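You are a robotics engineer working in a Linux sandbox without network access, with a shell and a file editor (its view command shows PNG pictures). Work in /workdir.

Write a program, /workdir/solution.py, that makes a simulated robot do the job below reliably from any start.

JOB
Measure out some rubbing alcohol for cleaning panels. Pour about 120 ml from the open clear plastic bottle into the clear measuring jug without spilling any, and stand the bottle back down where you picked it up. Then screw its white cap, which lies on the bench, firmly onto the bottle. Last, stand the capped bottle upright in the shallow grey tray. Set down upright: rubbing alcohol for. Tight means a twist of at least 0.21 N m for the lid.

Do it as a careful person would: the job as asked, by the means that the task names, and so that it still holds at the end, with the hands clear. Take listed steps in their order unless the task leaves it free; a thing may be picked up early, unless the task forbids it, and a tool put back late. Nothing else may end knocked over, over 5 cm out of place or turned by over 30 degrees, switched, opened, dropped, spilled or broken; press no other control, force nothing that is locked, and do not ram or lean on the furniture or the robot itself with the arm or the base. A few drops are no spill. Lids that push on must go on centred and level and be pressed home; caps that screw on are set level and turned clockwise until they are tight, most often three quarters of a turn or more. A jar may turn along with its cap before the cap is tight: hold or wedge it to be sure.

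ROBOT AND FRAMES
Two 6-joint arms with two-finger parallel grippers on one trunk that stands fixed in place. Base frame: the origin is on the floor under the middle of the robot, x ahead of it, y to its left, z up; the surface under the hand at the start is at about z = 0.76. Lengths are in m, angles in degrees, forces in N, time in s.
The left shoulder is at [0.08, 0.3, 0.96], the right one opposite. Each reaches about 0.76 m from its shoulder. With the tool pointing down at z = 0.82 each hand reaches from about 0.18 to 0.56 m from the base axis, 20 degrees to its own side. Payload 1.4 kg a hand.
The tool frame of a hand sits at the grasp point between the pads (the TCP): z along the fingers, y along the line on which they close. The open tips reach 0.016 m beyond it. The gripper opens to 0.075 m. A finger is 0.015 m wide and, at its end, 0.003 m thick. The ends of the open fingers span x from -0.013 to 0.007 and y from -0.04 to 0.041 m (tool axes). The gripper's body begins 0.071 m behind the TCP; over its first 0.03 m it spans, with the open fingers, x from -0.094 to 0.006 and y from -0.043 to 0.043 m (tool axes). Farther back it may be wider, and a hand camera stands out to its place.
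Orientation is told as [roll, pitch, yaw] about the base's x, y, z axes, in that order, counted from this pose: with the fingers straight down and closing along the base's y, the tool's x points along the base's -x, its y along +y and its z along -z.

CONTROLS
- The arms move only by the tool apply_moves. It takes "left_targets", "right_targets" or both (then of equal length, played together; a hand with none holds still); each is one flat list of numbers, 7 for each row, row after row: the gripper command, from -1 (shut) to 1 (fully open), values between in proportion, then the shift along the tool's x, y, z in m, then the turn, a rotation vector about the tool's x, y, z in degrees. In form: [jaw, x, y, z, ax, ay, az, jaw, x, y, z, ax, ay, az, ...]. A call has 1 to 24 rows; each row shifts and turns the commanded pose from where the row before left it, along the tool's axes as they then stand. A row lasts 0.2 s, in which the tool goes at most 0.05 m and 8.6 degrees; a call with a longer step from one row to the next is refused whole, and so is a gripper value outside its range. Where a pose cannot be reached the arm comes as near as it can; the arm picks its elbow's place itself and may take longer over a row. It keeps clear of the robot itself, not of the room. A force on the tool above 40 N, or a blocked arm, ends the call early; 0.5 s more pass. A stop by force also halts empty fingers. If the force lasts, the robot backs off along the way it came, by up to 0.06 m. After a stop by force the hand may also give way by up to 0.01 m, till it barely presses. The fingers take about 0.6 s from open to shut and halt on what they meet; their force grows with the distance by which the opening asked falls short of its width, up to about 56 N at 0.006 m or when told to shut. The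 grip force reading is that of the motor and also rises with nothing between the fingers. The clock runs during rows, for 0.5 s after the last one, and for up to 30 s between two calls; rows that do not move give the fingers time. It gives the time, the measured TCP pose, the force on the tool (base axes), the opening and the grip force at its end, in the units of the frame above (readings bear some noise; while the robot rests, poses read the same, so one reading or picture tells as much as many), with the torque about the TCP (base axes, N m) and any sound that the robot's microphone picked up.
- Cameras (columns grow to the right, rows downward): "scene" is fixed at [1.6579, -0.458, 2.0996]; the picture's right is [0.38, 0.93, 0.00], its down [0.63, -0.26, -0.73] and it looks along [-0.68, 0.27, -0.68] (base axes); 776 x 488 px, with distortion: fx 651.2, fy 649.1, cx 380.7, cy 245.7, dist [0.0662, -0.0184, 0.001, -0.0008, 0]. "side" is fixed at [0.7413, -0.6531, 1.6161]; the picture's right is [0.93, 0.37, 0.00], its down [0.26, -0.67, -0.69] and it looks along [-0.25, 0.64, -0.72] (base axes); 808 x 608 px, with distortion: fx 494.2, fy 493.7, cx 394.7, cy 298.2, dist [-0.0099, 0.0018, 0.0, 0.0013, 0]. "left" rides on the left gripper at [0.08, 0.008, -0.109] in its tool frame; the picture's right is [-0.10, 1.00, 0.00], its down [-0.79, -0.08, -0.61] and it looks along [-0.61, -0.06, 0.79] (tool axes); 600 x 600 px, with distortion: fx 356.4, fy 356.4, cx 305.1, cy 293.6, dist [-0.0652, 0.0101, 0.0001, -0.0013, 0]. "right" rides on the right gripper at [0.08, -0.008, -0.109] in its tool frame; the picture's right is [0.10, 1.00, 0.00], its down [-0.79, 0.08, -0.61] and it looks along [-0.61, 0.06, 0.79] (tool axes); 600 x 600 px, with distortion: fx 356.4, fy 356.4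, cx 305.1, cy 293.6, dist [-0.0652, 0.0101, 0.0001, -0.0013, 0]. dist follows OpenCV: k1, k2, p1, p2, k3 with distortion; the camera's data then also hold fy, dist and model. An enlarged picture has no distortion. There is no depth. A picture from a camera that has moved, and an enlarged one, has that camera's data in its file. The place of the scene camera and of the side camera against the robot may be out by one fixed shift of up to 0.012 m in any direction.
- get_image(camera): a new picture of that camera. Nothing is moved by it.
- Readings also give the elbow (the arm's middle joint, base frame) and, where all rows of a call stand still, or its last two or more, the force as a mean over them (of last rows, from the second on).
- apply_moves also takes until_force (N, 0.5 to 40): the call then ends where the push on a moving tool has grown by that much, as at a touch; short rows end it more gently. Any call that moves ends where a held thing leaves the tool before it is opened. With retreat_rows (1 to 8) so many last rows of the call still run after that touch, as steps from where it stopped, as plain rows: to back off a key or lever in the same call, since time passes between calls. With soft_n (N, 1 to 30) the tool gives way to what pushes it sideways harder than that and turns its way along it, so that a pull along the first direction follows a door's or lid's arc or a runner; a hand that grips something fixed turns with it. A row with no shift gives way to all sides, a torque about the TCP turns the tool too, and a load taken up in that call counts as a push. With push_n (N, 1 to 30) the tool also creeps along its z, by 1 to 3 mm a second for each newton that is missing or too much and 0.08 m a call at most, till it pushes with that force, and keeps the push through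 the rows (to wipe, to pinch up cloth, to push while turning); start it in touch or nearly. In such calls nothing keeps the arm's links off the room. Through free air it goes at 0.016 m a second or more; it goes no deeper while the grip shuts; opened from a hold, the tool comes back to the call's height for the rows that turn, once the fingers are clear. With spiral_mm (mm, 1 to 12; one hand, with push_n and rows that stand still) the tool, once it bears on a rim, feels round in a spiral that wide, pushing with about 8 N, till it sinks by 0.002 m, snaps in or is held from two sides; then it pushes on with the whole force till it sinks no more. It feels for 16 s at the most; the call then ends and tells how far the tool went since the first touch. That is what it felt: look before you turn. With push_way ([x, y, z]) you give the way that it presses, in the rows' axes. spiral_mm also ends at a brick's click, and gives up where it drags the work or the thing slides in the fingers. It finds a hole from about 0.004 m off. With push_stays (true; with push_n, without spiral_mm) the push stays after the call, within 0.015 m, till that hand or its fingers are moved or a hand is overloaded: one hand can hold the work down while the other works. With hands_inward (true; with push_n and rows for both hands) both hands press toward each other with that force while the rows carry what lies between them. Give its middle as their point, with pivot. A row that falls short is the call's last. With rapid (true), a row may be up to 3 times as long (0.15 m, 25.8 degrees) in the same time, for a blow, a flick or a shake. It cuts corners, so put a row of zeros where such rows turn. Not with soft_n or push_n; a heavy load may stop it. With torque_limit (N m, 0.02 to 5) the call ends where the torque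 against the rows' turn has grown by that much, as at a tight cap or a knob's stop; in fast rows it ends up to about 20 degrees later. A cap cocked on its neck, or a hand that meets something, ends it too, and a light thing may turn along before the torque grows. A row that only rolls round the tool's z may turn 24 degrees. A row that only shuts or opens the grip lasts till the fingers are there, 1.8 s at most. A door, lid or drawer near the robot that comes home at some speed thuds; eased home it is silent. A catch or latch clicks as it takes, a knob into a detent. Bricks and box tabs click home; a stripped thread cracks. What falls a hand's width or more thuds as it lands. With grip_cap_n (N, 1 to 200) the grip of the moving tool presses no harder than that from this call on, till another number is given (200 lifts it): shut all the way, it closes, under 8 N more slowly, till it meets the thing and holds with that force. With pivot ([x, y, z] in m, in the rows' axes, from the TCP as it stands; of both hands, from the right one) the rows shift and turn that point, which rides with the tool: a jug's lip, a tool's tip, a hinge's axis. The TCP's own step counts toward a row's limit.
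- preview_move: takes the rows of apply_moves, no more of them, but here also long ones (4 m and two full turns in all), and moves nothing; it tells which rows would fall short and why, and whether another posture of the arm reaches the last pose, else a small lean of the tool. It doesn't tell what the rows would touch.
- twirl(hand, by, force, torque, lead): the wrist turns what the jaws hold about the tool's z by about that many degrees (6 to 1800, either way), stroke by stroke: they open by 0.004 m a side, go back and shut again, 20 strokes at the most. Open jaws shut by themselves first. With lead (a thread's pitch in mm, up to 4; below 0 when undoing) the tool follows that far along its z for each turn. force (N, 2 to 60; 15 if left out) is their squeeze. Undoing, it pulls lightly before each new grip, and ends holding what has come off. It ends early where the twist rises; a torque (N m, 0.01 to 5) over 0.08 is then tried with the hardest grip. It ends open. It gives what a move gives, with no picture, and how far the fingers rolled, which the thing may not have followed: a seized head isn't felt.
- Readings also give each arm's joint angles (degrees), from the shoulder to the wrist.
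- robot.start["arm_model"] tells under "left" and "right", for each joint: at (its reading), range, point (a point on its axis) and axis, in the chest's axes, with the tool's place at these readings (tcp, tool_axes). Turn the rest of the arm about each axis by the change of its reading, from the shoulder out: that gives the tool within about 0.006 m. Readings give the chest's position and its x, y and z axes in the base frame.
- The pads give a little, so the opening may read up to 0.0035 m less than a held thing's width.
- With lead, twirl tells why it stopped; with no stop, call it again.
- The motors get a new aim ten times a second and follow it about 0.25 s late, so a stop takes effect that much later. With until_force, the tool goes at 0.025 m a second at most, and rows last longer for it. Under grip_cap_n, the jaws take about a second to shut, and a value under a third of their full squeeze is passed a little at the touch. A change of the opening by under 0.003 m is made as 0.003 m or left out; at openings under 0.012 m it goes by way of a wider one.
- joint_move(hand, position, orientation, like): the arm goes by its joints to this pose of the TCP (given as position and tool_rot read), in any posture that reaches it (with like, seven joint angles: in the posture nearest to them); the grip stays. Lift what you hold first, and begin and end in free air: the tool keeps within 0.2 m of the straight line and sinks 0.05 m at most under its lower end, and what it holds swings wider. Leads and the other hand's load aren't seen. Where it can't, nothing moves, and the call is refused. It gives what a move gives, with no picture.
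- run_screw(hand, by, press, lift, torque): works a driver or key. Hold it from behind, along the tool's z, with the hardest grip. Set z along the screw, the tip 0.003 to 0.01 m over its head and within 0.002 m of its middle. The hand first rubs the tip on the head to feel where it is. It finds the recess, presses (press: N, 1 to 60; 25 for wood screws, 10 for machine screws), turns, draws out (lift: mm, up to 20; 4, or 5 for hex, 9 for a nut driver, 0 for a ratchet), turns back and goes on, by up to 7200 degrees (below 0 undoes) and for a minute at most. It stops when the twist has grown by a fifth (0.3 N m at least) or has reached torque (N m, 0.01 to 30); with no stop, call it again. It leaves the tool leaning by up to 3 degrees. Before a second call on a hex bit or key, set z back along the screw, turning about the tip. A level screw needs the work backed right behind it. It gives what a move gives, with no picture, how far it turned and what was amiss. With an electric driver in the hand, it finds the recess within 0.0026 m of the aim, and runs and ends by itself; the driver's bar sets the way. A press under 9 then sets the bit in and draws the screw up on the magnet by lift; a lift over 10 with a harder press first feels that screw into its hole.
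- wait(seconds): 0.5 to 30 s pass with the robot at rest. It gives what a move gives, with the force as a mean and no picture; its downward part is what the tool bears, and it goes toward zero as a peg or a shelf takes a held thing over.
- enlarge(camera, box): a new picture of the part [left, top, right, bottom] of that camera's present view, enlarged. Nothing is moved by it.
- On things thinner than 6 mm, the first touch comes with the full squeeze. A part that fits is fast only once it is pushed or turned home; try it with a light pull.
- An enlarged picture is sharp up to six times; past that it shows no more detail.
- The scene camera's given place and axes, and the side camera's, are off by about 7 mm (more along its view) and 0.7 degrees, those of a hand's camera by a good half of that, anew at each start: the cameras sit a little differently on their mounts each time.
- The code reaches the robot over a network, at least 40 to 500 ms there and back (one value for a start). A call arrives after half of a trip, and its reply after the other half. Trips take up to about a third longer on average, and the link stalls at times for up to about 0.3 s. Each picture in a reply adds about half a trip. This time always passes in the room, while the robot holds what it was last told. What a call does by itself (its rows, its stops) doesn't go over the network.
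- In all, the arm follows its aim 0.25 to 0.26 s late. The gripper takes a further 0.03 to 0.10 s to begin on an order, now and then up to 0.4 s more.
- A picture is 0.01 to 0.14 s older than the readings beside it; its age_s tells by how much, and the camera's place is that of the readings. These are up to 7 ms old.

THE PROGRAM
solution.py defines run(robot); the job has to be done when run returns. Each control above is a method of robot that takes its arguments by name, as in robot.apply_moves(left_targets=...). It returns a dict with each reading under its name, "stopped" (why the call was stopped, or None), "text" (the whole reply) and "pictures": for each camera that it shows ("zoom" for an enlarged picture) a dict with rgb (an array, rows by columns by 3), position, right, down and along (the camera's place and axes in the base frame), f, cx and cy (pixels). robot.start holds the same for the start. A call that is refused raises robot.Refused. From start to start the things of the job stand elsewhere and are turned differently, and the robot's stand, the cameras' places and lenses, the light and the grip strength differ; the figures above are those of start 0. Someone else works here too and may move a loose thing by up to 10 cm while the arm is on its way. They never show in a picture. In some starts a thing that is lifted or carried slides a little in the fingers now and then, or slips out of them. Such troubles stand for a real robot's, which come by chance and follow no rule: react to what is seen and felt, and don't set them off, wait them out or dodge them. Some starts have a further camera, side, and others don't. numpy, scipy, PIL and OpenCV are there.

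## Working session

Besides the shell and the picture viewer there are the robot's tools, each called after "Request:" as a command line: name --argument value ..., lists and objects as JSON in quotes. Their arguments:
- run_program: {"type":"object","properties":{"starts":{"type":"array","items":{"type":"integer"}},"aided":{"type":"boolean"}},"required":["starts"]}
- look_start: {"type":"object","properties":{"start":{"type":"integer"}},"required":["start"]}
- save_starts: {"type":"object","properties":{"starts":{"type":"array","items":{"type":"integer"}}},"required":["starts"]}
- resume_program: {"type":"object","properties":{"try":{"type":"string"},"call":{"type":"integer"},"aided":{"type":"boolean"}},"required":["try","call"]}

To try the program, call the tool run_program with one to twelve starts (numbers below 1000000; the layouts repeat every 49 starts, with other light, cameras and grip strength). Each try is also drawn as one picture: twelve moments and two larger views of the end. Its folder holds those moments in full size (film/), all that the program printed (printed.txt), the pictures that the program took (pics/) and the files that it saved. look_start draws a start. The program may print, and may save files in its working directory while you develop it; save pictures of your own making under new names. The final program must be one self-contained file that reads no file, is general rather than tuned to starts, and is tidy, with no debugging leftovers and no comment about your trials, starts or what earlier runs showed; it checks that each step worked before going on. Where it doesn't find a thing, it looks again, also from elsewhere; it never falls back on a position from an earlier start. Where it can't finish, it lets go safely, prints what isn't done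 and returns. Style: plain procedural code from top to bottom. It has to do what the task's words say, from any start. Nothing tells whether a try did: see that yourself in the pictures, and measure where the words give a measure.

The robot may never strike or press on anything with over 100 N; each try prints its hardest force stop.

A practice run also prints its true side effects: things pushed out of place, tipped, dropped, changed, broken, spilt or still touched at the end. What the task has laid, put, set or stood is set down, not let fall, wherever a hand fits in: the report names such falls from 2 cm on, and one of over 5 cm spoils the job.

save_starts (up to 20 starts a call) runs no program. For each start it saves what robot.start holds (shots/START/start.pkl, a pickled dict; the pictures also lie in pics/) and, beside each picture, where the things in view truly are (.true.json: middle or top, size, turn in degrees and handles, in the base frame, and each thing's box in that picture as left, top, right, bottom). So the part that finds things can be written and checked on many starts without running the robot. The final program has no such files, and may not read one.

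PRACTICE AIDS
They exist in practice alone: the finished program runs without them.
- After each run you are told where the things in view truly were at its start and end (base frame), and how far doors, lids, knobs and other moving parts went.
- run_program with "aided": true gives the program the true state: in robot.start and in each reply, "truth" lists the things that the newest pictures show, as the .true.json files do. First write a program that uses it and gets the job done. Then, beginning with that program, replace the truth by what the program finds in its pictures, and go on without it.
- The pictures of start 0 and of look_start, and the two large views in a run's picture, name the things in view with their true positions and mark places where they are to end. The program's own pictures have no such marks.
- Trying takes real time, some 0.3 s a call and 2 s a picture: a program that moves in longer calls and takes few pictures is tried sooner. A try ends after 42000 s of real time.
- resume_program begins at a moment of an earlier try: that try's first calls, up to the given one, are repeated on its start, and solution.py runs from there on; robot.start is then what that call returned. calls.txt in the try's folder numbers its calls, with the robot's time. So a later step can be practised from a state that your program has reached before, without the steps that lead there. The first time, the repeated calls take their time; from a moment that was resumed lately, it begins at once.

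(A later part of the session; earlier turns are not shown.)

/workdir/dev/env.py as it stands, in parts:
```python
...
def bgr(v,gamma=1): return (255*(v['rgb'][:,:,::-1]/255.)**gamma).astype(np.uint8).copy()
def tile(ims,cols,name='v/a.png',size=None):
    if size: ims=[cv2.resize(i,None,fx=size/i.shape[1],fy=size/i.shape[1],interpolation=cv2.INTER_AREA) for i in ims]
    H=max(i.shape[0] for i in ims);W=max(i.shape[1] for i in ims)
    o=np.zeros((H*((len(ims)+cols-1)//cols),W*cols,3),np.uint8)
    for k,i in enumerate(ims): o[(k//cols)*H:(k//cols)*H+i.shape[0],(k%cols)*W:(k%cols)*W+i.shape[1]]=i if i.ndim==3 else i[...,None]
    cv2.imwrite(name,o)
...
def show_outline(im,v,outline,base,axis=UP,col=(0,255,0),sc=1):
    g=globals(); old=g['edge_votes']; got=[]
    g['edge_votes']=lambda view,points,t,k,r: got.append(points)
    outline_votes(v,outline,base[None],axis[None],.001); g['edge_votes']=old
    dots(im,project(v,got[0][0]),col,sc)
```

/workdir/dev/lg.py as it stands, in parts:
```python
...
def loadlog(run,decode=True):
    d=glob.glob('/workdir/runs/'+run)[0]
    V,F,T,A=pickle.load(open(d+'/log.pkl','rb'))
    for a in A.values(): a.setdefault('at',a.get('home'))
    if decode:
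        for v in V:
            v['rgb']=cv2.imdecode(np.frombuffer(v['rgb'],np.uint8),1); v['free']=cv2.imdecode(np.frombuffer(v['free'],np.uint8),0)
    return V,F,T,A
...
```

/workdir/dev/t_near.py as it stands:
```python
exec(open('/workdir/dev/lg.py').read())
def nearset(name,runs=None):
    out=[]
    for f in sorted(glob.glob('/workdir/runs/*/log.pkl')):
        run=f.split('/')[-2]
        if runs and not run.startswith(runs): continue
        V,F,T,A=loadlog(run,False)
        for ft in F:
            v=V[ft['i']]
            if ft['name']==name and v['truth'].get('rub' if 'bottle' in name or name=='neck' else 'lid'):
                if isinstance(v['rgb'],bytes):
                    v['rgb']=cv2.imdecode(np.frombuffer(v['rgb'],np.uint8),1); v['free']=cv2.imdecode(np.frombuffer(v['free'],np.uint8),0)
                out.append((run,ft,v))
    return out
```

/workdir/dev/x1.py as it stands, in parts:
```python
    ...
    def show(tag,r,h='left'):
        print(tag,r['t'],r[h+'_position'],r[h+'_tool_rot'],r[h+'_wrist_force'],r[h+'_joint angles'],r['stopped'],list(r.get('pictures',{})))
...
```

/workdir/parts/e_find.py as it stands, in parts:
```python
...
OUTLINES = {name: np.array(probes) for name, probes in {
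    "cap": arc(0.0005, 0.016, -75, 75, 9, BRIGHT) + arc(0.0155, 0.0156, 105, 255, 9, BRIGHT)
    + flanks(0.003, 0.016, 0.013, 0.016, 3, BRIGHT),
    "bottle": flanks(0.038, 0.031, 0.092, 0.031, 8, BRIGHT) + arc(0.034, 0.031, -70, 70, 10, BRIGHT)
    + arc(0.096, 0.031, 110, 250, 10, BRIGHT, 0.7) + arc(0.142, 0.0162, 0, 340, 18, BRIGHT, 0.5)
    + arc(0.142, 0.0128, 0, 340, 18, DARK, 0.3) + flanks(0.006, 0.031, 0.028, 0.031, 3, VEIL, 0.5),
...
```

```bash
cd /workdir && cat parts/i_cap.py parts/j_run.py; cat dev/x_log.py dev/x_dry.py dev/show.sh dev/build.sh
```

```text
# ---------------------------------------------------------------- capping
# One hand holds the bottle where it stands between the arms; the other faces it and turns the cap in strokes.

STEADYING_GRIP = grip_of(15, 0.088, -0.003)     # keeps the holder's fingers out of the capper's way
STROKE = 45                                     # degrees
TWIST = 0.3                                     # N m


def stroke_start(capper, holder_azimuth):
    return holder_azimuth - 154 * capper["side"] + STROKE / 2


def plan_station(capper, room):
    """A spot for the bottle, and the holder's azimuth, at which both hands can do their parts; or None.

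    Spot and holder keep to the strip of the bench in which the things stand, for that is known to be free.
    """
    holder, stands = capper["other"], room["bottle"]["foot"]
    near = sorted(place["foot"][0] for place in room.values())[1] - 0.05
    far = max(place["foot"][0] for name, place in room.items() if name != "tray")
    spots = [np.array([x, y, BENCH]) for x in np.arange(near, far, 0.02) for y in np.arange(-0.16, 0.17, 0.02)]
    fixed = {name: room[name] for name in ("jug", "tray")}

    def options():
        for spot in [stands, *sorted(spots, key=lambda spot: np.linalg.norm(spot - stands))]:
            body = balls_between(spot + 0.045 * UP, spot + 0.13 * UP, 0.031)
            if spot is not stands and room_round(body, room, robot_balls(holder), "bottle") < 0.025:
                continue
            there = {**room, "bottle": {"foot": spot, "azimuth": 0.0}}
            for azimuth in capper["side"] * np.array([90, 100, 80, 110, 70]):
                if (spot - 0.2 * heading(azimuth))[0] > far + 0.01:
                    continue
                holding = grasp_postures(holder, "bottle", STEADYING_GRIP, azimuth, spot)
                turning = holding and postures_along(capper, [
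                    holding_pose(GRIPS["cap"][0], stroke_start(capper, azimuth) - turned, spot + height * UP)
                    for turned, height in ((0, LIP + 0.04), (0, CAP_HOME), (STROKE + 3, CAP_HOME))], spare=4)
                if turning and turning[-1][2] > 42 < turning[1][2]:
                    clear = min(clearance(holder, fixed, holding), clearance(capper, fixed, turning))
                    if clear > 0.008 and "cap" in room:
                        clear = min(clear, max((each[0] for each in grasps(capper, there, "cap")), default=0))
                    yield clear, (spot, azimuth)

    return first_good(options(), 0.011, 0.008)


def see_cap(capper, foot, axis, on_neck):
    """Find the cap, and under it the neck, with the capper's camera.

    Returns the cap's foot and axis, its offset from the bottle's axis and its height over the bottle's foot.
    """
    bottle, upright = held_place(capper["other"])
    view = look_closely(capper, (foot + bottle + LIP * upright) / 2, 0.042)
    foot, axis, cap_score = fit_outline(view, "near cap", foot, axis, [0.006, 0.006, 0.006, 0.04, 0.08], FINE)
    rims = np.array([0.0165 * heading(a) + z * UP for a in range(0, 360, 15) for z in (-0.0003, 0.016)])
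    cv2.fillConvexPoly(view["free"], cv2.convexHull(project(view, foot + rims @ swing(UP, axis).T).astype(np.int32)), 0)
    if on_neck:
        guess, spans = foot - (LIP + CAP_HOME) / 2 * upright, [0.0005, 0.0005, 0.009, 0, 0]
    else:
        guess, spans = bottle, [0.008, 0.008, 0.005, 0, 0]
    bottle, _, neck_score = fit_outline(view, "neck", guess, upright, spans, FINE[2 * on_neck:])
    if cap_score < SURE["near cap"] or neck_score < SURE["neck"]:
        raise Setback("the cap or the bottle's neck is not where the hand expects it")
    note_held(capper["other"], bottle, upright)
    height = (foot - bottle) @ upright
    return foot, axis, np.linalg.norm(foot - bottle - height * upright), height


def over_neck(capper, grip, azimuth, height):
    foot, axis = held_place(capper["other"])
    return holding_pose(grip, azimuth, foot + height * axis, axis)


def swivel(capper, degrees, step, sink=0.0, **options):
    """Turn the hand about the bottle's axis, counterclockwise from above. Returns whether it met a stop."""
    (p, R), (foot, axis) = pose_now(capper), held_place(capper["other"])
    parts = np.linspace(0, 1, int(np.ceil(abs(degrees) / step)) + 2)[1:]
    return follow(capper, [(foot + turn(axis, degrees * k) @ (p - foot) - sink * k * axis, turn(axis, degrees * k) @ R)
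                           for k in parts], **options)


def hand_azimuth(arm):
    return bearing(np.cross(pose_now(arm)[1][:, 1], UP))


def sits_level(capper, axis, height):
    return height < CAP_HOME + 0.005 and angle_between(axis, held_place(capper["other"])[1]) < 6


def seat_cap(capper, azimuth, job):
    """Set the cap level on the neck and give it a first turn. If it has not sunk onto the neck, take it off again."""
    held = capper["held"]
    for height in (0.02, 0.005, 0.005, 0.005, 0.005):
        settle(capper, over_neck(capper, held, azimuth, LIP + height), 0.0007)
        foot, axis, offset, _ = see_cap(capper, *held_place(capper), False)
        note_held(capper, foot, axis)
        if height < 0.01 and offset < 0.0013:
            break
    for height in (LIP + 0.002, LIP - 0.001, LIP - 0.005, CAP_HOME):
        move(capper, over_neck(capper, held, azimuth, height), 0.002)
    capper["held"] = None
    job["loose"].remove("cap")
    swivel(capper, -STROKE, 3, 0.003, torque_limit=TWIST)
    p, R = pose_now(capper)
    _, axis, _, height = see_cap(capper, p + R @ held["foot"], R @ held["axis"], True)
    if not sits_level(capper, axis, height):
        swivel(capper, azimuth - hand_azimuth(capper), 5)
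        move(capper, over_neck(capper, held, azimuth, LIP + 0.02), 0.004)
        capper["held"] = held
        job["loose"].append("cap")


def tighten(capper, azimuth):
    """Turn the cap clockwise, stroke by stroke, until it has stopped the hand twice running."""
    stops = 0
    for _ in range(20):
        command(capper, joint_line(capper, capper["sent"], capper["sent"] - 0.6 * lead_now(capper), 0.004, 1.0))
        set_jaw(capper, 0.05)
        swivel(capper, azimuth - hand_azimuth(capper), 7)
        foot, upright = held_place(capper["other"])
        _, axis, _, height = see_cap(capper, foot + (CAP_HOME + 0.001) * upright, upright, True)
        if stops == 2:
            if sits_level(capper, axis, height):
                return
            raise Setback("the cap sits askew on the neck")
        settle(capper, over_neck(capper, GRIPS["cap"][0], azimuth, height), 0.0015)
        set_jaw(capper, 0, grip_cap_n=32)
        if abs(gap(capper) - 0.031) > 0.003:
            raise Setback("the fingers did not close on the cap")
        stops = stops + 1 if swivel(capper, -STROKE, 3, max(height - CAP_HOME, 0.0005), torque_limit=TWIST) else 0
    raise Setback("the cap does not get tight")


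def plan_capping(arms, room):
    """Which hand is to turn the cap, whether it has to pick it up before the bottle is moved, and the station."""
    for capper in arms:
        plan = plan_station(capper, room)
        if plan:
            return capper, False, *plan
        if "cap" in room and plan_grasp(capper, room, "cap"):
            plan = plan_station(capper, {name: place for name, place in room.items() if name != "cap"})
            if plan:
                return capper, True, *plan
    raise Setback("the hands have no room to screw the cap on")


def screw_cap(arms, room, job):
    """Screw the cap onto the bottle."""
    if "tight" in job:
        return
    capper, cap_first, spot, holder_azimuth = plan_capping(arms, room)
    holder, azimuth = capper["other"], stroke_start(capper, holder_azimuth)
    if cap_first:
        pick_up(capper, room, "cap")
        rest(capper, room)
    if np.linalg.norm(spot - room["bottle"]["foot"]) > 0.001:
        carry_bottle(arms, room, spot)
    if "cap" in room:
        pick_up(capper, room, "cap")
    grip = capper["held"] or GRIPS["cap"][0]
    go_to(capper, room, holding_pose(grip, azimuth, room["bottle"]["foot"] + (LIP + 0.035) * UP))
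    take_hold(holder, room, "bottle", STEADYING_GRIP, holder_azimuth)
    if capper["held"] is None:
        move(capper, over_neck(capper, grip, azimuth, LIP))
    else:
        check_held(capper)
    for _ in range(4):
        if capper["held"]:
            seat_cap(capper, azimuth, job)
    if capper["held"]:
        raise Setback("the cap does not go onto the neck")
    tighten(capper, azimuth)
    job["tight"] = True
    back_out(capper, room, None)
    rest(capper, room)
    let_go(holder, room)


# ---------------------------------------------------------------- the tray, and the job as a whole

def tray_spots(room):
    return spots_round(room["tray"]["foot"] + TRAY_FLOOR * UP)


def stand_in_tray(arms, room, job):
    """Stand the capped bottle in the tray."""
    arm = pick_bottle_for(arms, room, tray_spots(room))
    watcher = arm["other"]
    for _ in range(3):
        plan = bring_over(arm, room, tray_spots(room))
        go(watcher, room, viewing_posture(watcher, room, "tray"))
        stayed = still_there(watcher, room, "tray")
        rest(watcher, room)
        if stayed:
            return set_down(arm, room, *plan)
    raise Setback("the tray does not stay where it is")


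def rise(arms):
    """Lift both hands clear of whatever stands on the bench."""
    for arm in arms:
        p = pose_now(arm)[0]
        above = (np.r_[p[:2], BENCH + 0.275], aim(bearing(p - arm["points"][0]), 62))
        play(arm, joint_line(arm, joints_now(arm), joints_for(arm, above)))


def regroup(arms, room):
    """Put down whatever is held, where it stood, and take the hands out of the way."""
    for arm in sorted(arms, key=lambda arm: (bool(arm["held"]), bool(arm["held"] and arm["held"]["lifted"]))):
        if arm["held"] is None:
            set_jaw(arm, JAW)
            if pose_now(arm)[0][2] < BENCH + 0.22:
                back_out(arm, room, None)
            rest(arm, room)
        elif arm["held"]["lifted"]:
            set_down(arm, room, *bring_over(arm, room, spots_round(arm["held"]["stood"])))
        else:
            let_go(arm, room)


def carry_out(step, words, arms, room, job):
    """Do a step. After a setback, clear the hands, look round and begin it again. Returns whether it is done."""
    for attempt in range(8):
        try:
            if attempt:
                regroup(arms, room)
            survey(arms, room, [name for name in job["loose"] if not holder_of(arms, name)])
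            step(arms, room, job)
            return True
        except (Setback, arms[0]["robot"].Refused) as setback:
            print(f"While {words}: {setback}.")
    return False


def run(robot):
    arms = [make_arm(robot, "left"), make_arm(robot, "right")]
    arms[0]["other"], arms[1]["other"] = arms[1], arms[0]
    room, job = {}, {"loose": list(POSTS)}
    steps = [(pour, "pouring 120 ml into the jug"), (stand_back, "standing the bottle back"),
             (screw_cap, "screwing the cap on"), (stand_in_tray, "standing the bottle in the tray")]
    rise(arms)
    while steps and carry_out(*steps[0], arms, room, job):
        del steps[0]
    if not steps:
        print("The job is done.")
        return
    try:
        regroup(arms, room)
    except (Setback, robot.Refused) as setback:
        print(f"While clearing the hands: {setback}.")
    print("Not done:", "; ".join(words for _, words in steps) + ".")


# ---- dev logging
import pickle, sys, time
cv2.setNumThreads(1)
np.set_printoptions(precision=4,suppress=True,linewidth=220)
_print=print; LOGF=open('log.txt','w')
def print(*a):
    _print(*a,file=LOGF,flush=True)
    if str(a[0]).startswith(('While','Not ','The ','About','  MOVED','  SHORT')): _print(*a)
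VIEWS=[]; FITS=[]; ARMS={}; TRACE=[]; T0=time.time()
def tr(arm):
    return {t['name'][:3]:t for t in arm['reply'].get('truth',[]) if 'centre' in t and t['name'][:4] in ('rubb','lid','meas','tray')}
def brief(arm):
    T=tr(arm); return ' '.join('%s%s/%s/%d'%(k[0].upper(),np.array(T[k]['centre']),T[k]['tilt'],T[k]['yaw']) for k in ('rub','lid') if k in T)
def stack(n=5):
    f=sys._getframe(2); o=[]
    while f and len(o)<n:
        nm=f.f_code.co_name
        if nm in('run','_run','carry_out'): break
        if not nm.startswith('<') and nm not in('look_closely','wrapped'): o.append(nm)
        f=f.f_back
    return o
_look=look
def look(arm,box=None):
    v=_look(arm,box); ARMS[arm['hand']]=arm
    v['tag']='<'.join(stack(4)); v['truth']=tr(arm); v['pose']=pose_now(arm); v['i']=len(VIEWS); v['held']=arm['held'] and dict(arm['held']); VIEWS.append(v)
    for o in VIEWS[:-15]: o.pop('shades',0)
    return v
_fit=fit_outline
def fit_outline(view,name,foot,axis,spans,reaches):
    r=_fit(view,name,foot,axis,spans,reaches)
    FITS.append(dict(i=view['i'],name=name,foot=foot,axis=axis,spans=spans,reaches=reaches,out=r))
    print('  fit',view['i'],name,view['tag'],ARMS[view['hand']]['reply']['t'],'d',((r[0]-foot)*1000).round(1),'lean %.1f'%angle_between(r[1],axis),'sc %.2f'%r[2]); return r
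_find=find
def find(views,name,near=None):
    r=_find(views,name,near); T=tr(ARMS[views[-1]['hand']]); k={'bottle':'rub','cap':'lid','jug':'mea','tray':'tra'}[name]
    e=''
    if r and k in T:
        c=np.array(T[k]['centre'])-(.014*heading(T[k]['yaw']) if k=='mea' else 0); e='err %s'%((r['foot']-c)[:2]*1000).round()
    print('  find',name,len(views),r and r['foot'],e,'moved %.0f'%(1000*np.linalg.norm(r['foot']-near['foot'])) if r and near else ''); return r
_take=take_reply; LAST={}
def take_reply(arm,reply):
    arm['reply']=reply; T=tr(arm); ARMS[arm['hand']]=arm
    TRACE.append((reply['t'],arm['hand'],stack(4),{k:v for k,v in reply.items() if k not in('pictures','text')},arm['sent'].copy(),{a['hand']:(pose_now({**a,'reply':reply}),a['held'] and a['held']['name']) for a in (arm,arm['other'])}))
    if reply['stopped']: print('  STOP',reply['t'],stack(4),reply['stopped'])
    if 'short' in reply['text']: print('  SHORT',reply['t'],stack(4),[l for l in reply['text'].split(chr(10)) if 'short' in l][0][:200])
    for k in reply:
        if 'sound' in k or 'hear' in k: print('  SOUND',reply['t'],reply[k])
    holding={a['held']['name'][:3].replace('bot','rub').replace('cap','lid'):a for a in (arm,arm['other']) if a['held'] and 'foot' in a['held']}
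    for k,t in T.items():
        c=np.array(t['centre'])
        if k in holding:
            p,R=pose_now({**holding[k],'reply':reply}); c=R.T@(c-p); key=k+holding[k]['hand']
            for o in [o for o in LAST if o.startswith(k) and o!=key]: del LAST[o]
            if key in LAST and np.linalg.norm(c-LAST[key])>.004: print('  SLID',reply['t'],k,((c-LAST[key])*1000).round(),stack(4))
            LAST[key]=c
        else:
            for o in [o for o in LAST if o.startswith(k) and o!=k]: del LAST[o]
            if k in LAST and np.linalg.norm(c-LAST[k])>.004 and not (k=='lid' and c[2]>.85): print('  MOVED',reply['t'],k,((c-LAST[k])*1000).round(),t['tilt'],stack(5))
            LAST[k]=c
    return _take(arm,reply)
def logged(name,show=lambda a,r:''):
    f=globals()[name]
    def wrapped(*a,**k):
        r=f(*a,**k); arm=a[0] if isinstance(a[0],dict) else a[0][0]; h=arm['hand']; rp=arm['reply']
        print(name,h[0],'t',rp['t'],'(%d)'%(time.time()-T0),show(a,r),brief(arm),'gap',gap(arm),rp[h+'_finger_force']); return r
    globals()[name]=wrapped
for n in ('take_hold','pick_up','set_down','back_out','seat_cap','tighten','pour','regroup'): logged(n)
logged('plan_capping',lambda a,r:'%s first %s %s az %s'%(r[0]['hand'],*r[1:]))
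logged('bring_over',lambda a,r:'%s az %.0f'%r)
logged('set_jaw',lambda a,r:'%.3f p %s'%(a[1],pose_now(a[0])[0]))
logged('swivel',lambda a,r:'%.0f az %.0f stop %s tq %s %s'%(a[1],hand_azimuth(a[0]),r,a[0]['reply'][a[0]['hand']+'_torque'][2],a[0]['reply'][a[0]['other']['hand']+'_torque'][2]))
logged('see_cap',lambda a,r:'off %.1f h %.1f lean %.1f'%(r[2]*1000,r[3]*1000,angle_between(r[1],held_place(a[0]['other'])[1])))
logged('tilt_bottle',lambda a,r:'%.0f -> %.1f'%(a[3],angle_between(held_place(a[0])[1],UP)))
_laj=look_at_jug
def look_at_jug(w,g):
    r=_laj(w,g); print('  jug',VIEWS[-1]['i'],'%.1f'%r); VIEWS[-1]['gauge']=(g['empty']['i'],g['foot']); return r
_run=run
def run(robot):
    try: _run(robot)
    except Exception as e:
        import traceback; traceback.print_exc(file=LOGF); LOGF.flush(); _print('CRASH',repr(e),[f.name for f in traceback.extract_tb(e.__traceback__)])
    finally:
        for v in VIEWS:
            v.pop('shades',0); v['rgb']=cv2.imencode('.jpg',v['rgb'],[1,97])[1].tobytes(); v['free']=cv2.imencode('.png',v['free'])[1].tobytes()
        pickle.dump((VIEWS,FITS,TRACE,{h:{k:v for k,v in a.items() if k not in('robot','other','reply')} for h,a in ARMS.items()}),open('log.pkl','wb'))
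def let_flow(arm,jug,way,gauge,volume,tilt):
    tilt_bottle(arm,jug,way,66,16); return 66
def look_at_jug(w,g): return 120
#!/bin/bash
# show.sh run from to : compact log between sim times
cd /workdir; python3 - "$@" <<'P'
import sys,re,glob
run,a,b=sys.argv[1],float(sys.argv[2]),float(sys.argv[3]); t=0
skip=sys.argv[4].split(',') if len(sys.argv)>4 else []
for l in open(glob.glob('runs/'+run)[0]+'/log.txt'):
    m=re.search(r' t ([\d.]+) ',l) or re.search(r'(?:STOP|SLID|MOVED|SHORT|SOUND) ([\d.]+)',l) or re.search(r' ([\d.]+) d \[',l)
    if m: t=float(m.group(1))
    if a<=t<=b and not any(l.strip().startswith(s) for s in skip):
        l=re.sub(r' \(\d+\)','',l.rstrip()); l=re.sub(r' +',' ',l).replace('[ ','[').replace(' ]',']').replace('see_near<','').replace("'command', 'play', ",'').replace('<screw_cap','').replace("'",'').replace('0.','.').replace(' gap','')
        print(l[:170])
P
#!/bin/bash
cd /workdir; cat parts/*.py "$@" > solution.py
```

```bash
cd /workdir && cat dev/lg.py dev/env.py dev/t_neck.py dev/sub.py; ls runs | tail -12; dev/show.sh 022_start105 100 330 "find,set_jaw" | head -70
```

```text
exec(open('/workdir/dev/env.py').read())
def loadlog(run,decode=True):
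    d=glob.glob('/workdir/runs/'+run)[0]
    V,F,T,A=pickle.load(open(d+'/log.pkl','rb'))
    for a in A.values(): a.setdefault('at',a.get('home'))
    if decode:
        for v in V:
            v['rgb']=cv2.imdecode(np.frombuffer(v['rgb'],np.uint8),1); v['free']=cv2.imdecode(np.frombuffer(v['free'],np.uint8),0)
    return V,F,T,A
def tru(reply,k):
    for t in reply.get('truth',[]):
        if t['name'].startswith(k) and 'centre' in t: return t
import sys,glob,pickle,json,time,os
for f in sorted(glob.glob('/workdir/parts/*.py')): exec(compile(open(f).read(),f,'exec'))
np.set_printoptions(precision=4,suppress=True,linewidth=200)
def views(run):
    V=pickle.load(open(glob.glob('/workdir/runs/'+run+'*')[0]+'/views.pkl','rb'))
    for v in V:
        if isinstance(v['rgb'],bytes): v['rgb']=cv2.imdecode(np.frombuffer(v['rgb'],np.uint8),1)
    return V
def draw(im,uv,col,sc=1):
    if np.abs(uv).max()<4000: cv2.polylines(im,[np.round(((uv+.5)*sc-.5)*16).astype(np.int32)],False,col,1,cv2.LINE_AA,4)
def dots(im,uv,col,sc=1,r=1):
    for u in np.reshape(uv,(-1,2)):
        if np.abs(u).max()<4000: cv2.circle(im,tuple(np.round(((u+.5)*sc-.5)*16).astype(int)),r*16,col,-1,cv2.LINE_AA,4)
def circ(c,r,n=64):
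    t=np.linspace(0,2*np.pi,n)
    return np.c_[c[0]+r*np.cos(t),c[1]+r*np.sin(t),np.full(n,c[2])]
def bgr(v,gamma=1): return (255*(v['rgb'][:,:,::-1]/255.)**gamma).astype(np.uint8).copy()
def tile(ims,cols,name='v/a.png',size=None):
    if size: ims=[cv2.resize(i,None,fx=size/i.shape[1],fy=size/i.shape[1],interpolation=cv2.INTER_AREA) for i in ims]
    H=max(i.shape[0] for i in ims);W=max(i.shape[1] for i in ims)
    o=np.zeros((H*((len(ims)+cols-1)//cols),W*cols,3),np.uint8)
    for k,i in enumerate(ims): o[(k//cols)*H:(k//cols)*H+i.shape[0],(k%cols)*W:(k%cols)*W+i.shape[1]]=i if i.ndim==3 else i[...,None]
    cv2.imwrite(name,o)
class Rb: pass
def fake(s):
    rb=Rb(); rb.start=pickle.load(open(f'/workdir/shots/{s}/start.pkl','rb'))
    L,R=make_arm(rb,'left'),make_arm(rb,'right'); L['other']=R; R['other']=L
    return L,R
def true_things(s):
    return {t['name'][:4].strip():t for t in json.load(open(f'/workdir/shots/{s%49}/pics/000_scene.true.json'))['things'] if 'centre' in t and 'size' in t}
def load(run):
    d=glob.glob('/workdir/runs/'+run)[0]; V=views(run+'/../'+os.path.basename(d)+'/.') if 0 else pickle.load(open(d+'/views.pkl','rb'))
    (L,R),extra=pickle.load(open(d+'/state.pkl','rb')); L['other']=R; R['other']=L
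    for a in (L,R): a.setdefault('at',a.get('home'))
    for v in V:
        if isinstance(v['rgb'],bytes): v['rgb']=cv2.imdecode(np.frombuffer(v['rgb'],np.uint8),1)
    return L,R,V,extra
def feet(T):
    f=lambda n:np.r_[T[n]['centre'][:2],BENCH]
    return {'bottle':f('rubb'),'cap':f('lid'),'jug':f('meas')-.014*heading(T['meas']['yaw']),'tray':f('tray')}
S13=[1,4,10,11,19,22,31,35,40,46,56,57]
def show_outline(im,v,outline,base,axis=UP,col=(0,255,0),sc=1):
    g=globals(); old=g['edge_votes']; got=[]
    g['edge_votes']=lambda view,points,t,k,r: got.append(points)
    outline_votes(v,outline,base[None],axis[None],.001); g['edge_votes']=old
    dots(im,project(v,got[0][0]),col,sc)
exec(open('/workdir/dev/t_near.py').read())
cv2.setNumThreads(1)
def capset(runs):
    out=[]
    for f in sorted(glob.glob('/workdir/runs/*/log.pkl')):
        run=f.split('/')[-2]
        if not run.startswith(runs): continue
        V,F,T,A=loadlog(run,False)
        for k,ft in enumerate(F):
            v=V[ft['i']]
            if ft['name']=='near cap' and 'see_cap' in v['tag'] and 'lid' in v['truth'] and 'rub' in v['truth']:
                nk=[g for g in F if g['i']==ft['i'] and g['name']=='neck']
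                if not nk or not isinstance(v['rgb'],bytes): continue
                v['rgb']=cv2.imdecode(np.frombuffer(v['rgb'],np.uint8),1); v['free']=np.ones(v['rgb'].shape[:2],np.uint8)
                out.append((run,ft,nk[-1],v))
    return out
def seecap(ft,nk,v):
    v['free'][:]=1; upright=nk['axis']; T=v['truth']
    rel=np.array(T['lid']['centre'])-T['rub']['centre']; th=rel@upright+.071; on=th<.151
    foot, axis, cs = fit_outline(v, "near cap", ft['foot'], ft['axis'], [0.006, 0.006, 0.006, 0.04, 0.08], FINE)
    rims = np.array([0.0165 * heading(a) + z * UP for a in range(0, 360, 15) for z in (-0.0003, 0.016)])
    cv2.fillConvexPoly(v["free"], cv2.convexHull(project(v, foot + rims @ swing(UP, axis).T).astype(np.int32)), 0)
    if on: guess, spans = foot - (LIP + CAP_HOME) / 2 * upright, [0.0005, 0.0005, 0.009, 0, 0]
    else: guess, spans = nk['foot'], [0.008, 0.008, 0.005, 0, 0]
    b,_,ns=fit_outline(v, "neck", guess, upright, spans, FINE[2 * on:])
    e=foot+.008*axis-(b+.079*upright)-rel; d=unit((foot-v['C'])*[1,1,0])
    v.pop('shades',0)
    return on,cs,ns,e@np.cross(UP,d)*1000,e@d*1000,e[2]*1000,angle_between(axis,upright)
def report(nm,S):
    R=np.array([seecap(*s[1:]) for s in S])
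    for on in (0,1):
        r=R[R[:,0]==on]; print(nm,'on' if on else 'off',len(r),'cap',np.sort(r[:,1])[:3].round(2),'neck',np.sort(r[:,2])[:3].round(2),'mean',r[:,3:].mean(0).round(1),'sd',r[:,3:].std(0).round(1),'max',abs(r[:,3:]).max(0).round(1),flush=True)
    return R
def sub(f,a,b):
    f='/workdir/parts/'+f if '/' not in f else f
    s=open(f).read(); assert s.count(a)==1,(f,a,s.count(a)); open(f,'w').write(s.replace(a,b))
def between(f,a,b,new):
    f='/workdir/parts/'+f if '/' not in f else f
    s=open(f).read(); i=s.index(a); j=s.index(b,i) if b else len(s); open(f,'w').write(s[:i]+new+s[j:])
019_start116
019_start117
019_start120
019_start132
019_start133
019_start138
019_start144
021_start0
022_start105
022_start109
022_start113
022_start117
pour l t 102.2 R[.494 .441 1.018]/2/44 .0582 25.0
bring_over l t 11.7 [.4318 .1594 .76] az 19 R[.426 .157 .88]/0/79 L[.43 -.03 .768]/0/-90 .0582 24.8
 fit 16 near bottle check_held<set_down<carry_bottle 11.7 d [2.6 .9 -1.2] lean 3.2 sc .20
back_out l t 119.0 R[.425 .158 .839]/0/79 L[.43 -.03 .768]/0/-90 .075 .1
 fit 17 near bottle see_standing<let_go<set_down 119.0 d [-4.5 -1.3 .3] lean .0 sc .37
set_down l t 123.9 R[.425 .158 .839]/0/79 .075 .1
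plan_capping l t 123.9 left first False [.428 .16 .76] az 90 R[.425 .158 .839]/0/79 .075 .1
 fit 19 near cap see_standing<take_hold<pick_up 136.0 d [1.6 1.5 -.8] lean .0 sc .56
 fit 20 near cap see_standing<take_hold<pick_up 141.1 d [-.8 -2.7 -1.1] lean .0 sc .44
take_hold l t 146.6 R[.425 .158 .839]/0/79 L[.429 -.031 .768]/0/-90 .0305 2.6
 fit 21 near cap check_held<pick_up 149.5 d [-1.9 -.6 1.4] lean .1 sc .45
pick_up l t 149.5 R[.425 .158 .839]/0/79 L[.428 -.03 .809]/0/-90 .0305 2.8
 fit 22 near bottle see_standing<take_hold 165.2 d [-4.8 1.2 1.7] lean .0 sc .46
 fit 23 near bottle see_standing<take_hold 171.3 d [-1.2 1.2 -.8] lean .0 sc .48
take_hold r t 175.6 R[.425 .158 .839]/0/79 L[.428 .161 .962]/0/-90 .0577 24.1
 fit 24 near cap check_held 175.6 d [-.4 .8 .1] lean 3.4 sc .43
 fit 25 near cap see_cap<seat_cap 178.7 d [1.1 -1.4 -1.3] lean 2.4 sc .48
 fit 25 neck see_cap<seat_cap 178.7 d [2.9 -4.6 -1.4] lean .0 sc .33
see_cap l t 178.7 off 4.8 h 176.4 lean 2.7 R[.425 .158 .839]/0/79 L[.422 .163 .946]/4/-90 .0305 2.8
 fit 26 near cap see_cap<seat_cap 181.8 d [-.3 .2 -.3] lean 1.2 sc .45
 fit 26 neck see_cap<seat_cap 181.8 d [1.1 -2.2 -1.2] lean .0 sc .50
see_cap l t 181.8 off 2.0 h 164.5 lean .9 R[.425 .158 .839]/0/79 L[.425 .159 .932]/1/-89 .0305 21.0
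 fit 27 near cap see_cap<seat_cap 184.8 d [.2 -.4 .4] lean .2 sc .46
 fit 27 neck see_cap<seat_cap 184.8 d [1.8 -1.4 -1.4] lean .0 sc .43
see_cap l t 184.8 off 1.6 h 165.1 lean .4 R[.425 .158 .839]/0/79 L[.426 .156 .931]/0/-89 .0305 2.3
 fit 28 near cap see_cap<seat_cap 187.8 d [-. . -.3] lean .1 sc .47
 fit 28 neck see_cap<seat_cap 187.8 d [4.3 -2.1 -3.1] lean .0 sc .34
see_cap l t 187.8 off 4.8 h 164.5 lean .3 R[.425 .158 .839]/0/79 L[.427 .155 .928]/1/-89 .0305 2.7
 fit 29 near cap see_cap<seat_cap 189.9 d [-.3 .5 -.1] lean .2 sc .42
 fit 29 neck see_cap<seat_cap 189.9 d [1.9 -5.1 -3.4] lean .0 sc .24
see_cap l t 189.9 off 6.3 h 166.5 lean .4 R[.425 .158 .839]/0/79 L[.432 .155 .926]/1/-89 .0305 2.5
 STOP 205.2 [follow, swivel] stopped in row 16 (left hand): the torque grew by the amount asked; the commanded pose is now the measured one
swivel l t 205.2 -45 az -79 stop True tq .03 -.12 R[.427 .158 .839]/1/78 L[.448 .145 .926]/4/-127 .0305 26.4
 fit 30 near cap see_cap<seat_cap 205.2 d [-.6 -1.9 -.1] lean 6.7 sc .38
 fit 30 neck see_cap<seat_cap 205.2 d [.4 -. 2.8] lean .0 sc .11
While screwing the cap on: the cap or the bottles neck is not where the hand expects it.
back_out l t 209.3 R[.427 .158 .839]/1/78 L[.45 .119 .875]/93/-103 .075 .1
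 SOUND 213.5 thud
 MOVED 213.5 lid [37. -25. -107.] 180 [command, set_jaw, let_go, regroup]
back_out r t 215.6 R[.427 .157 .839]/0/78 L[.487 .094 .768]/180/5 .0748 .1
 fit 31 near bottle see_standing<let_go<regroup 215.6 d [-1. 11.2 1.8] lean .0 sc .40
regroup l t 22.8 R[.427 .157 .839]/0/78 L[.487 .094 .768]/180/5 .075 .1
plan_capping l t 22.8 left first False [.4252 .1577 .76] az 90 R[.427 .157 .839]/0/78 L[.487 .094 .768]/180/5 .075 .1
 fit 32 near bottle see_standing<take_hold 231.6 d [-1.6 3.2 1.3] lean .0 sc .44
 fit 33 near bottle see_standing<take_hold 237.4 d [.3 .3 -.7] lean .0 sc .48
take_hold r t 24.1 R[.427 .157 .839]/0/78 L[.487 .094 .768]/180/5 .058 24.8
swivel l t 245.5 0 az -42 stop False tq .05 .06 R[.427 .157 .839]/1/78 L[.487 .094 .768]/180/5 .0515 .0
 fit 34 near cap see_cap<tighten 245.5 d [3.5 -5.9 -8.] lean 1.7 sc .28
 fit 34 neck see_cap<tighten 245.5 d [-. .1 1.3] lean .0 sc .06
While screwing the cap on: the cap or the bottles neck is not where the hand expects it.
back_out l t 249.9 R[.427 .157 .839]/1/78 L[.487 .094 .768]/180/5 .0745 .0
back_out r t 255.6 R[.427 .157 .839]/0/75 L[.487 .094 .768]/180/5 .0748 .0
 fit 35 near bottle see_standing<let_go<regroup 255.6 d [2.2 -3.3 1.8] lean .0 sc .43
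regroup l t 26.8 R[.427 .157 .839]/0/75 L[.487 .094 .768]/180/5 .0745 .0
plan_capping l t 26.8 left first False [.4267 .1578 .76] az 90 R[.427 .157 .839]/0/75 L[.487 .094 .768]/180/5 .0745 .0
 fit 36 near bottle see_standing<take_hold 273.2 d [-.2 1. 1.1] lean .0 sc .45
 fit 37 near bottle see_standing<take_hold 276.6 d [-2.5 1.7 -.2] lean .0 sc .48
take_hold r t 281.9 R[.426 .156 .839]/0/74 L[.487 .094 .768]/180/5 .0574 23.9
swivel l t 287.4 0 az -42 stop False tq -.01 .09 R[.426 .156 .839]/0/74 L[.487 .094 .768]/180/5 .0504 .1
 fit 38 near cap see_cap<tighten 287.4 d [1.6 -5.8 -8.3] lean 2.0 sc .27
 fit 38 neck see_cap<tighten 287.4 d [-.2 .1 1.3] lean .0 sc .13
While screwing the cap on: the cap or the bottles neck is not where the hand expects it.
back_out l t 292.1 R[.426 .156 .839]/0/74 L[.487 .094 .768]/180/5 .075 .1
back_out r t 298.2 R[.427 .154 .839]/0/69 L[.487 .094 .768]/180/5 .0745 .0
 fit 39 near bottle see_standing<let_go<regroup 298.2 d [2.9 -3.7 1.9] lean .0 sc .41
regroup l t 303.4 R[.427 .154 .839]/0/69 L[.487 .094 .768]/180/5 .075 .0
plan_capping l t 303.4 left first False [.4267 .1567 .76] az 90 R[.427 .154 .839]/0/69 L[.487 .094 .768]/180/5 .075 .0
 fit 40 near bottle see_standing<take_hold 315.0 d [-2.6 1.8 1.2] lean .0 sc .49
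 fit 41 near bottle see_standing<take_hold 32.9 d [.3 .4 .] lean .0 sc .50
take_hold r t 323.5 R[.427 .155 .839]/0/69 L[.487 .094 .768]/180/5 .0582 24.9
```

```bash
cd /workdir && sed -i "s/.replace('0.','.')//" dev/show.sh && python3 - <<'P'
s=open('dev/show.sh').read()
s=s.replace("l=re.sub(r' \\(\\d+\\)','',l.rstrip());","l=re.sub(r'(?<![\\d])0\\.(?=\\d)','.',re.sub(r' \\(\\d+\\)','',l.rstrip()));")
open('dev/show.sh','w').write(s)
P
cat > dev/fits.py <<'P'
# fits.py run i1 i2 ... : draw the fits of these views
exec(open('/workdir/dev/lg.py').read())
V,F,T,A=loadlog(sys.argv[1]); ims=[]
for i in map(int,sys.argv[2:]):
    v=V[i]; im=bgr(v,.8)
    for f in F:
        if f['i']==i: show_outline(im,v,OUTLINES[f['name']],f['out'][0],f['out'][1],(0,0,255) if f['name']=='neck' else (0,200,0))
    im=cv2.resize(im,(500,500),interpolation=cv2.INTER_AREA)[::-1,::-1].copy(); cv2.putText(im,str(i),(5,20),0,.7,(0,255,255),2); ims.append(im)
tile(ims,3)
P
python3 dev/fits.py 022_start105 25 26 27 28 29 30
```

```text
(no output)
```

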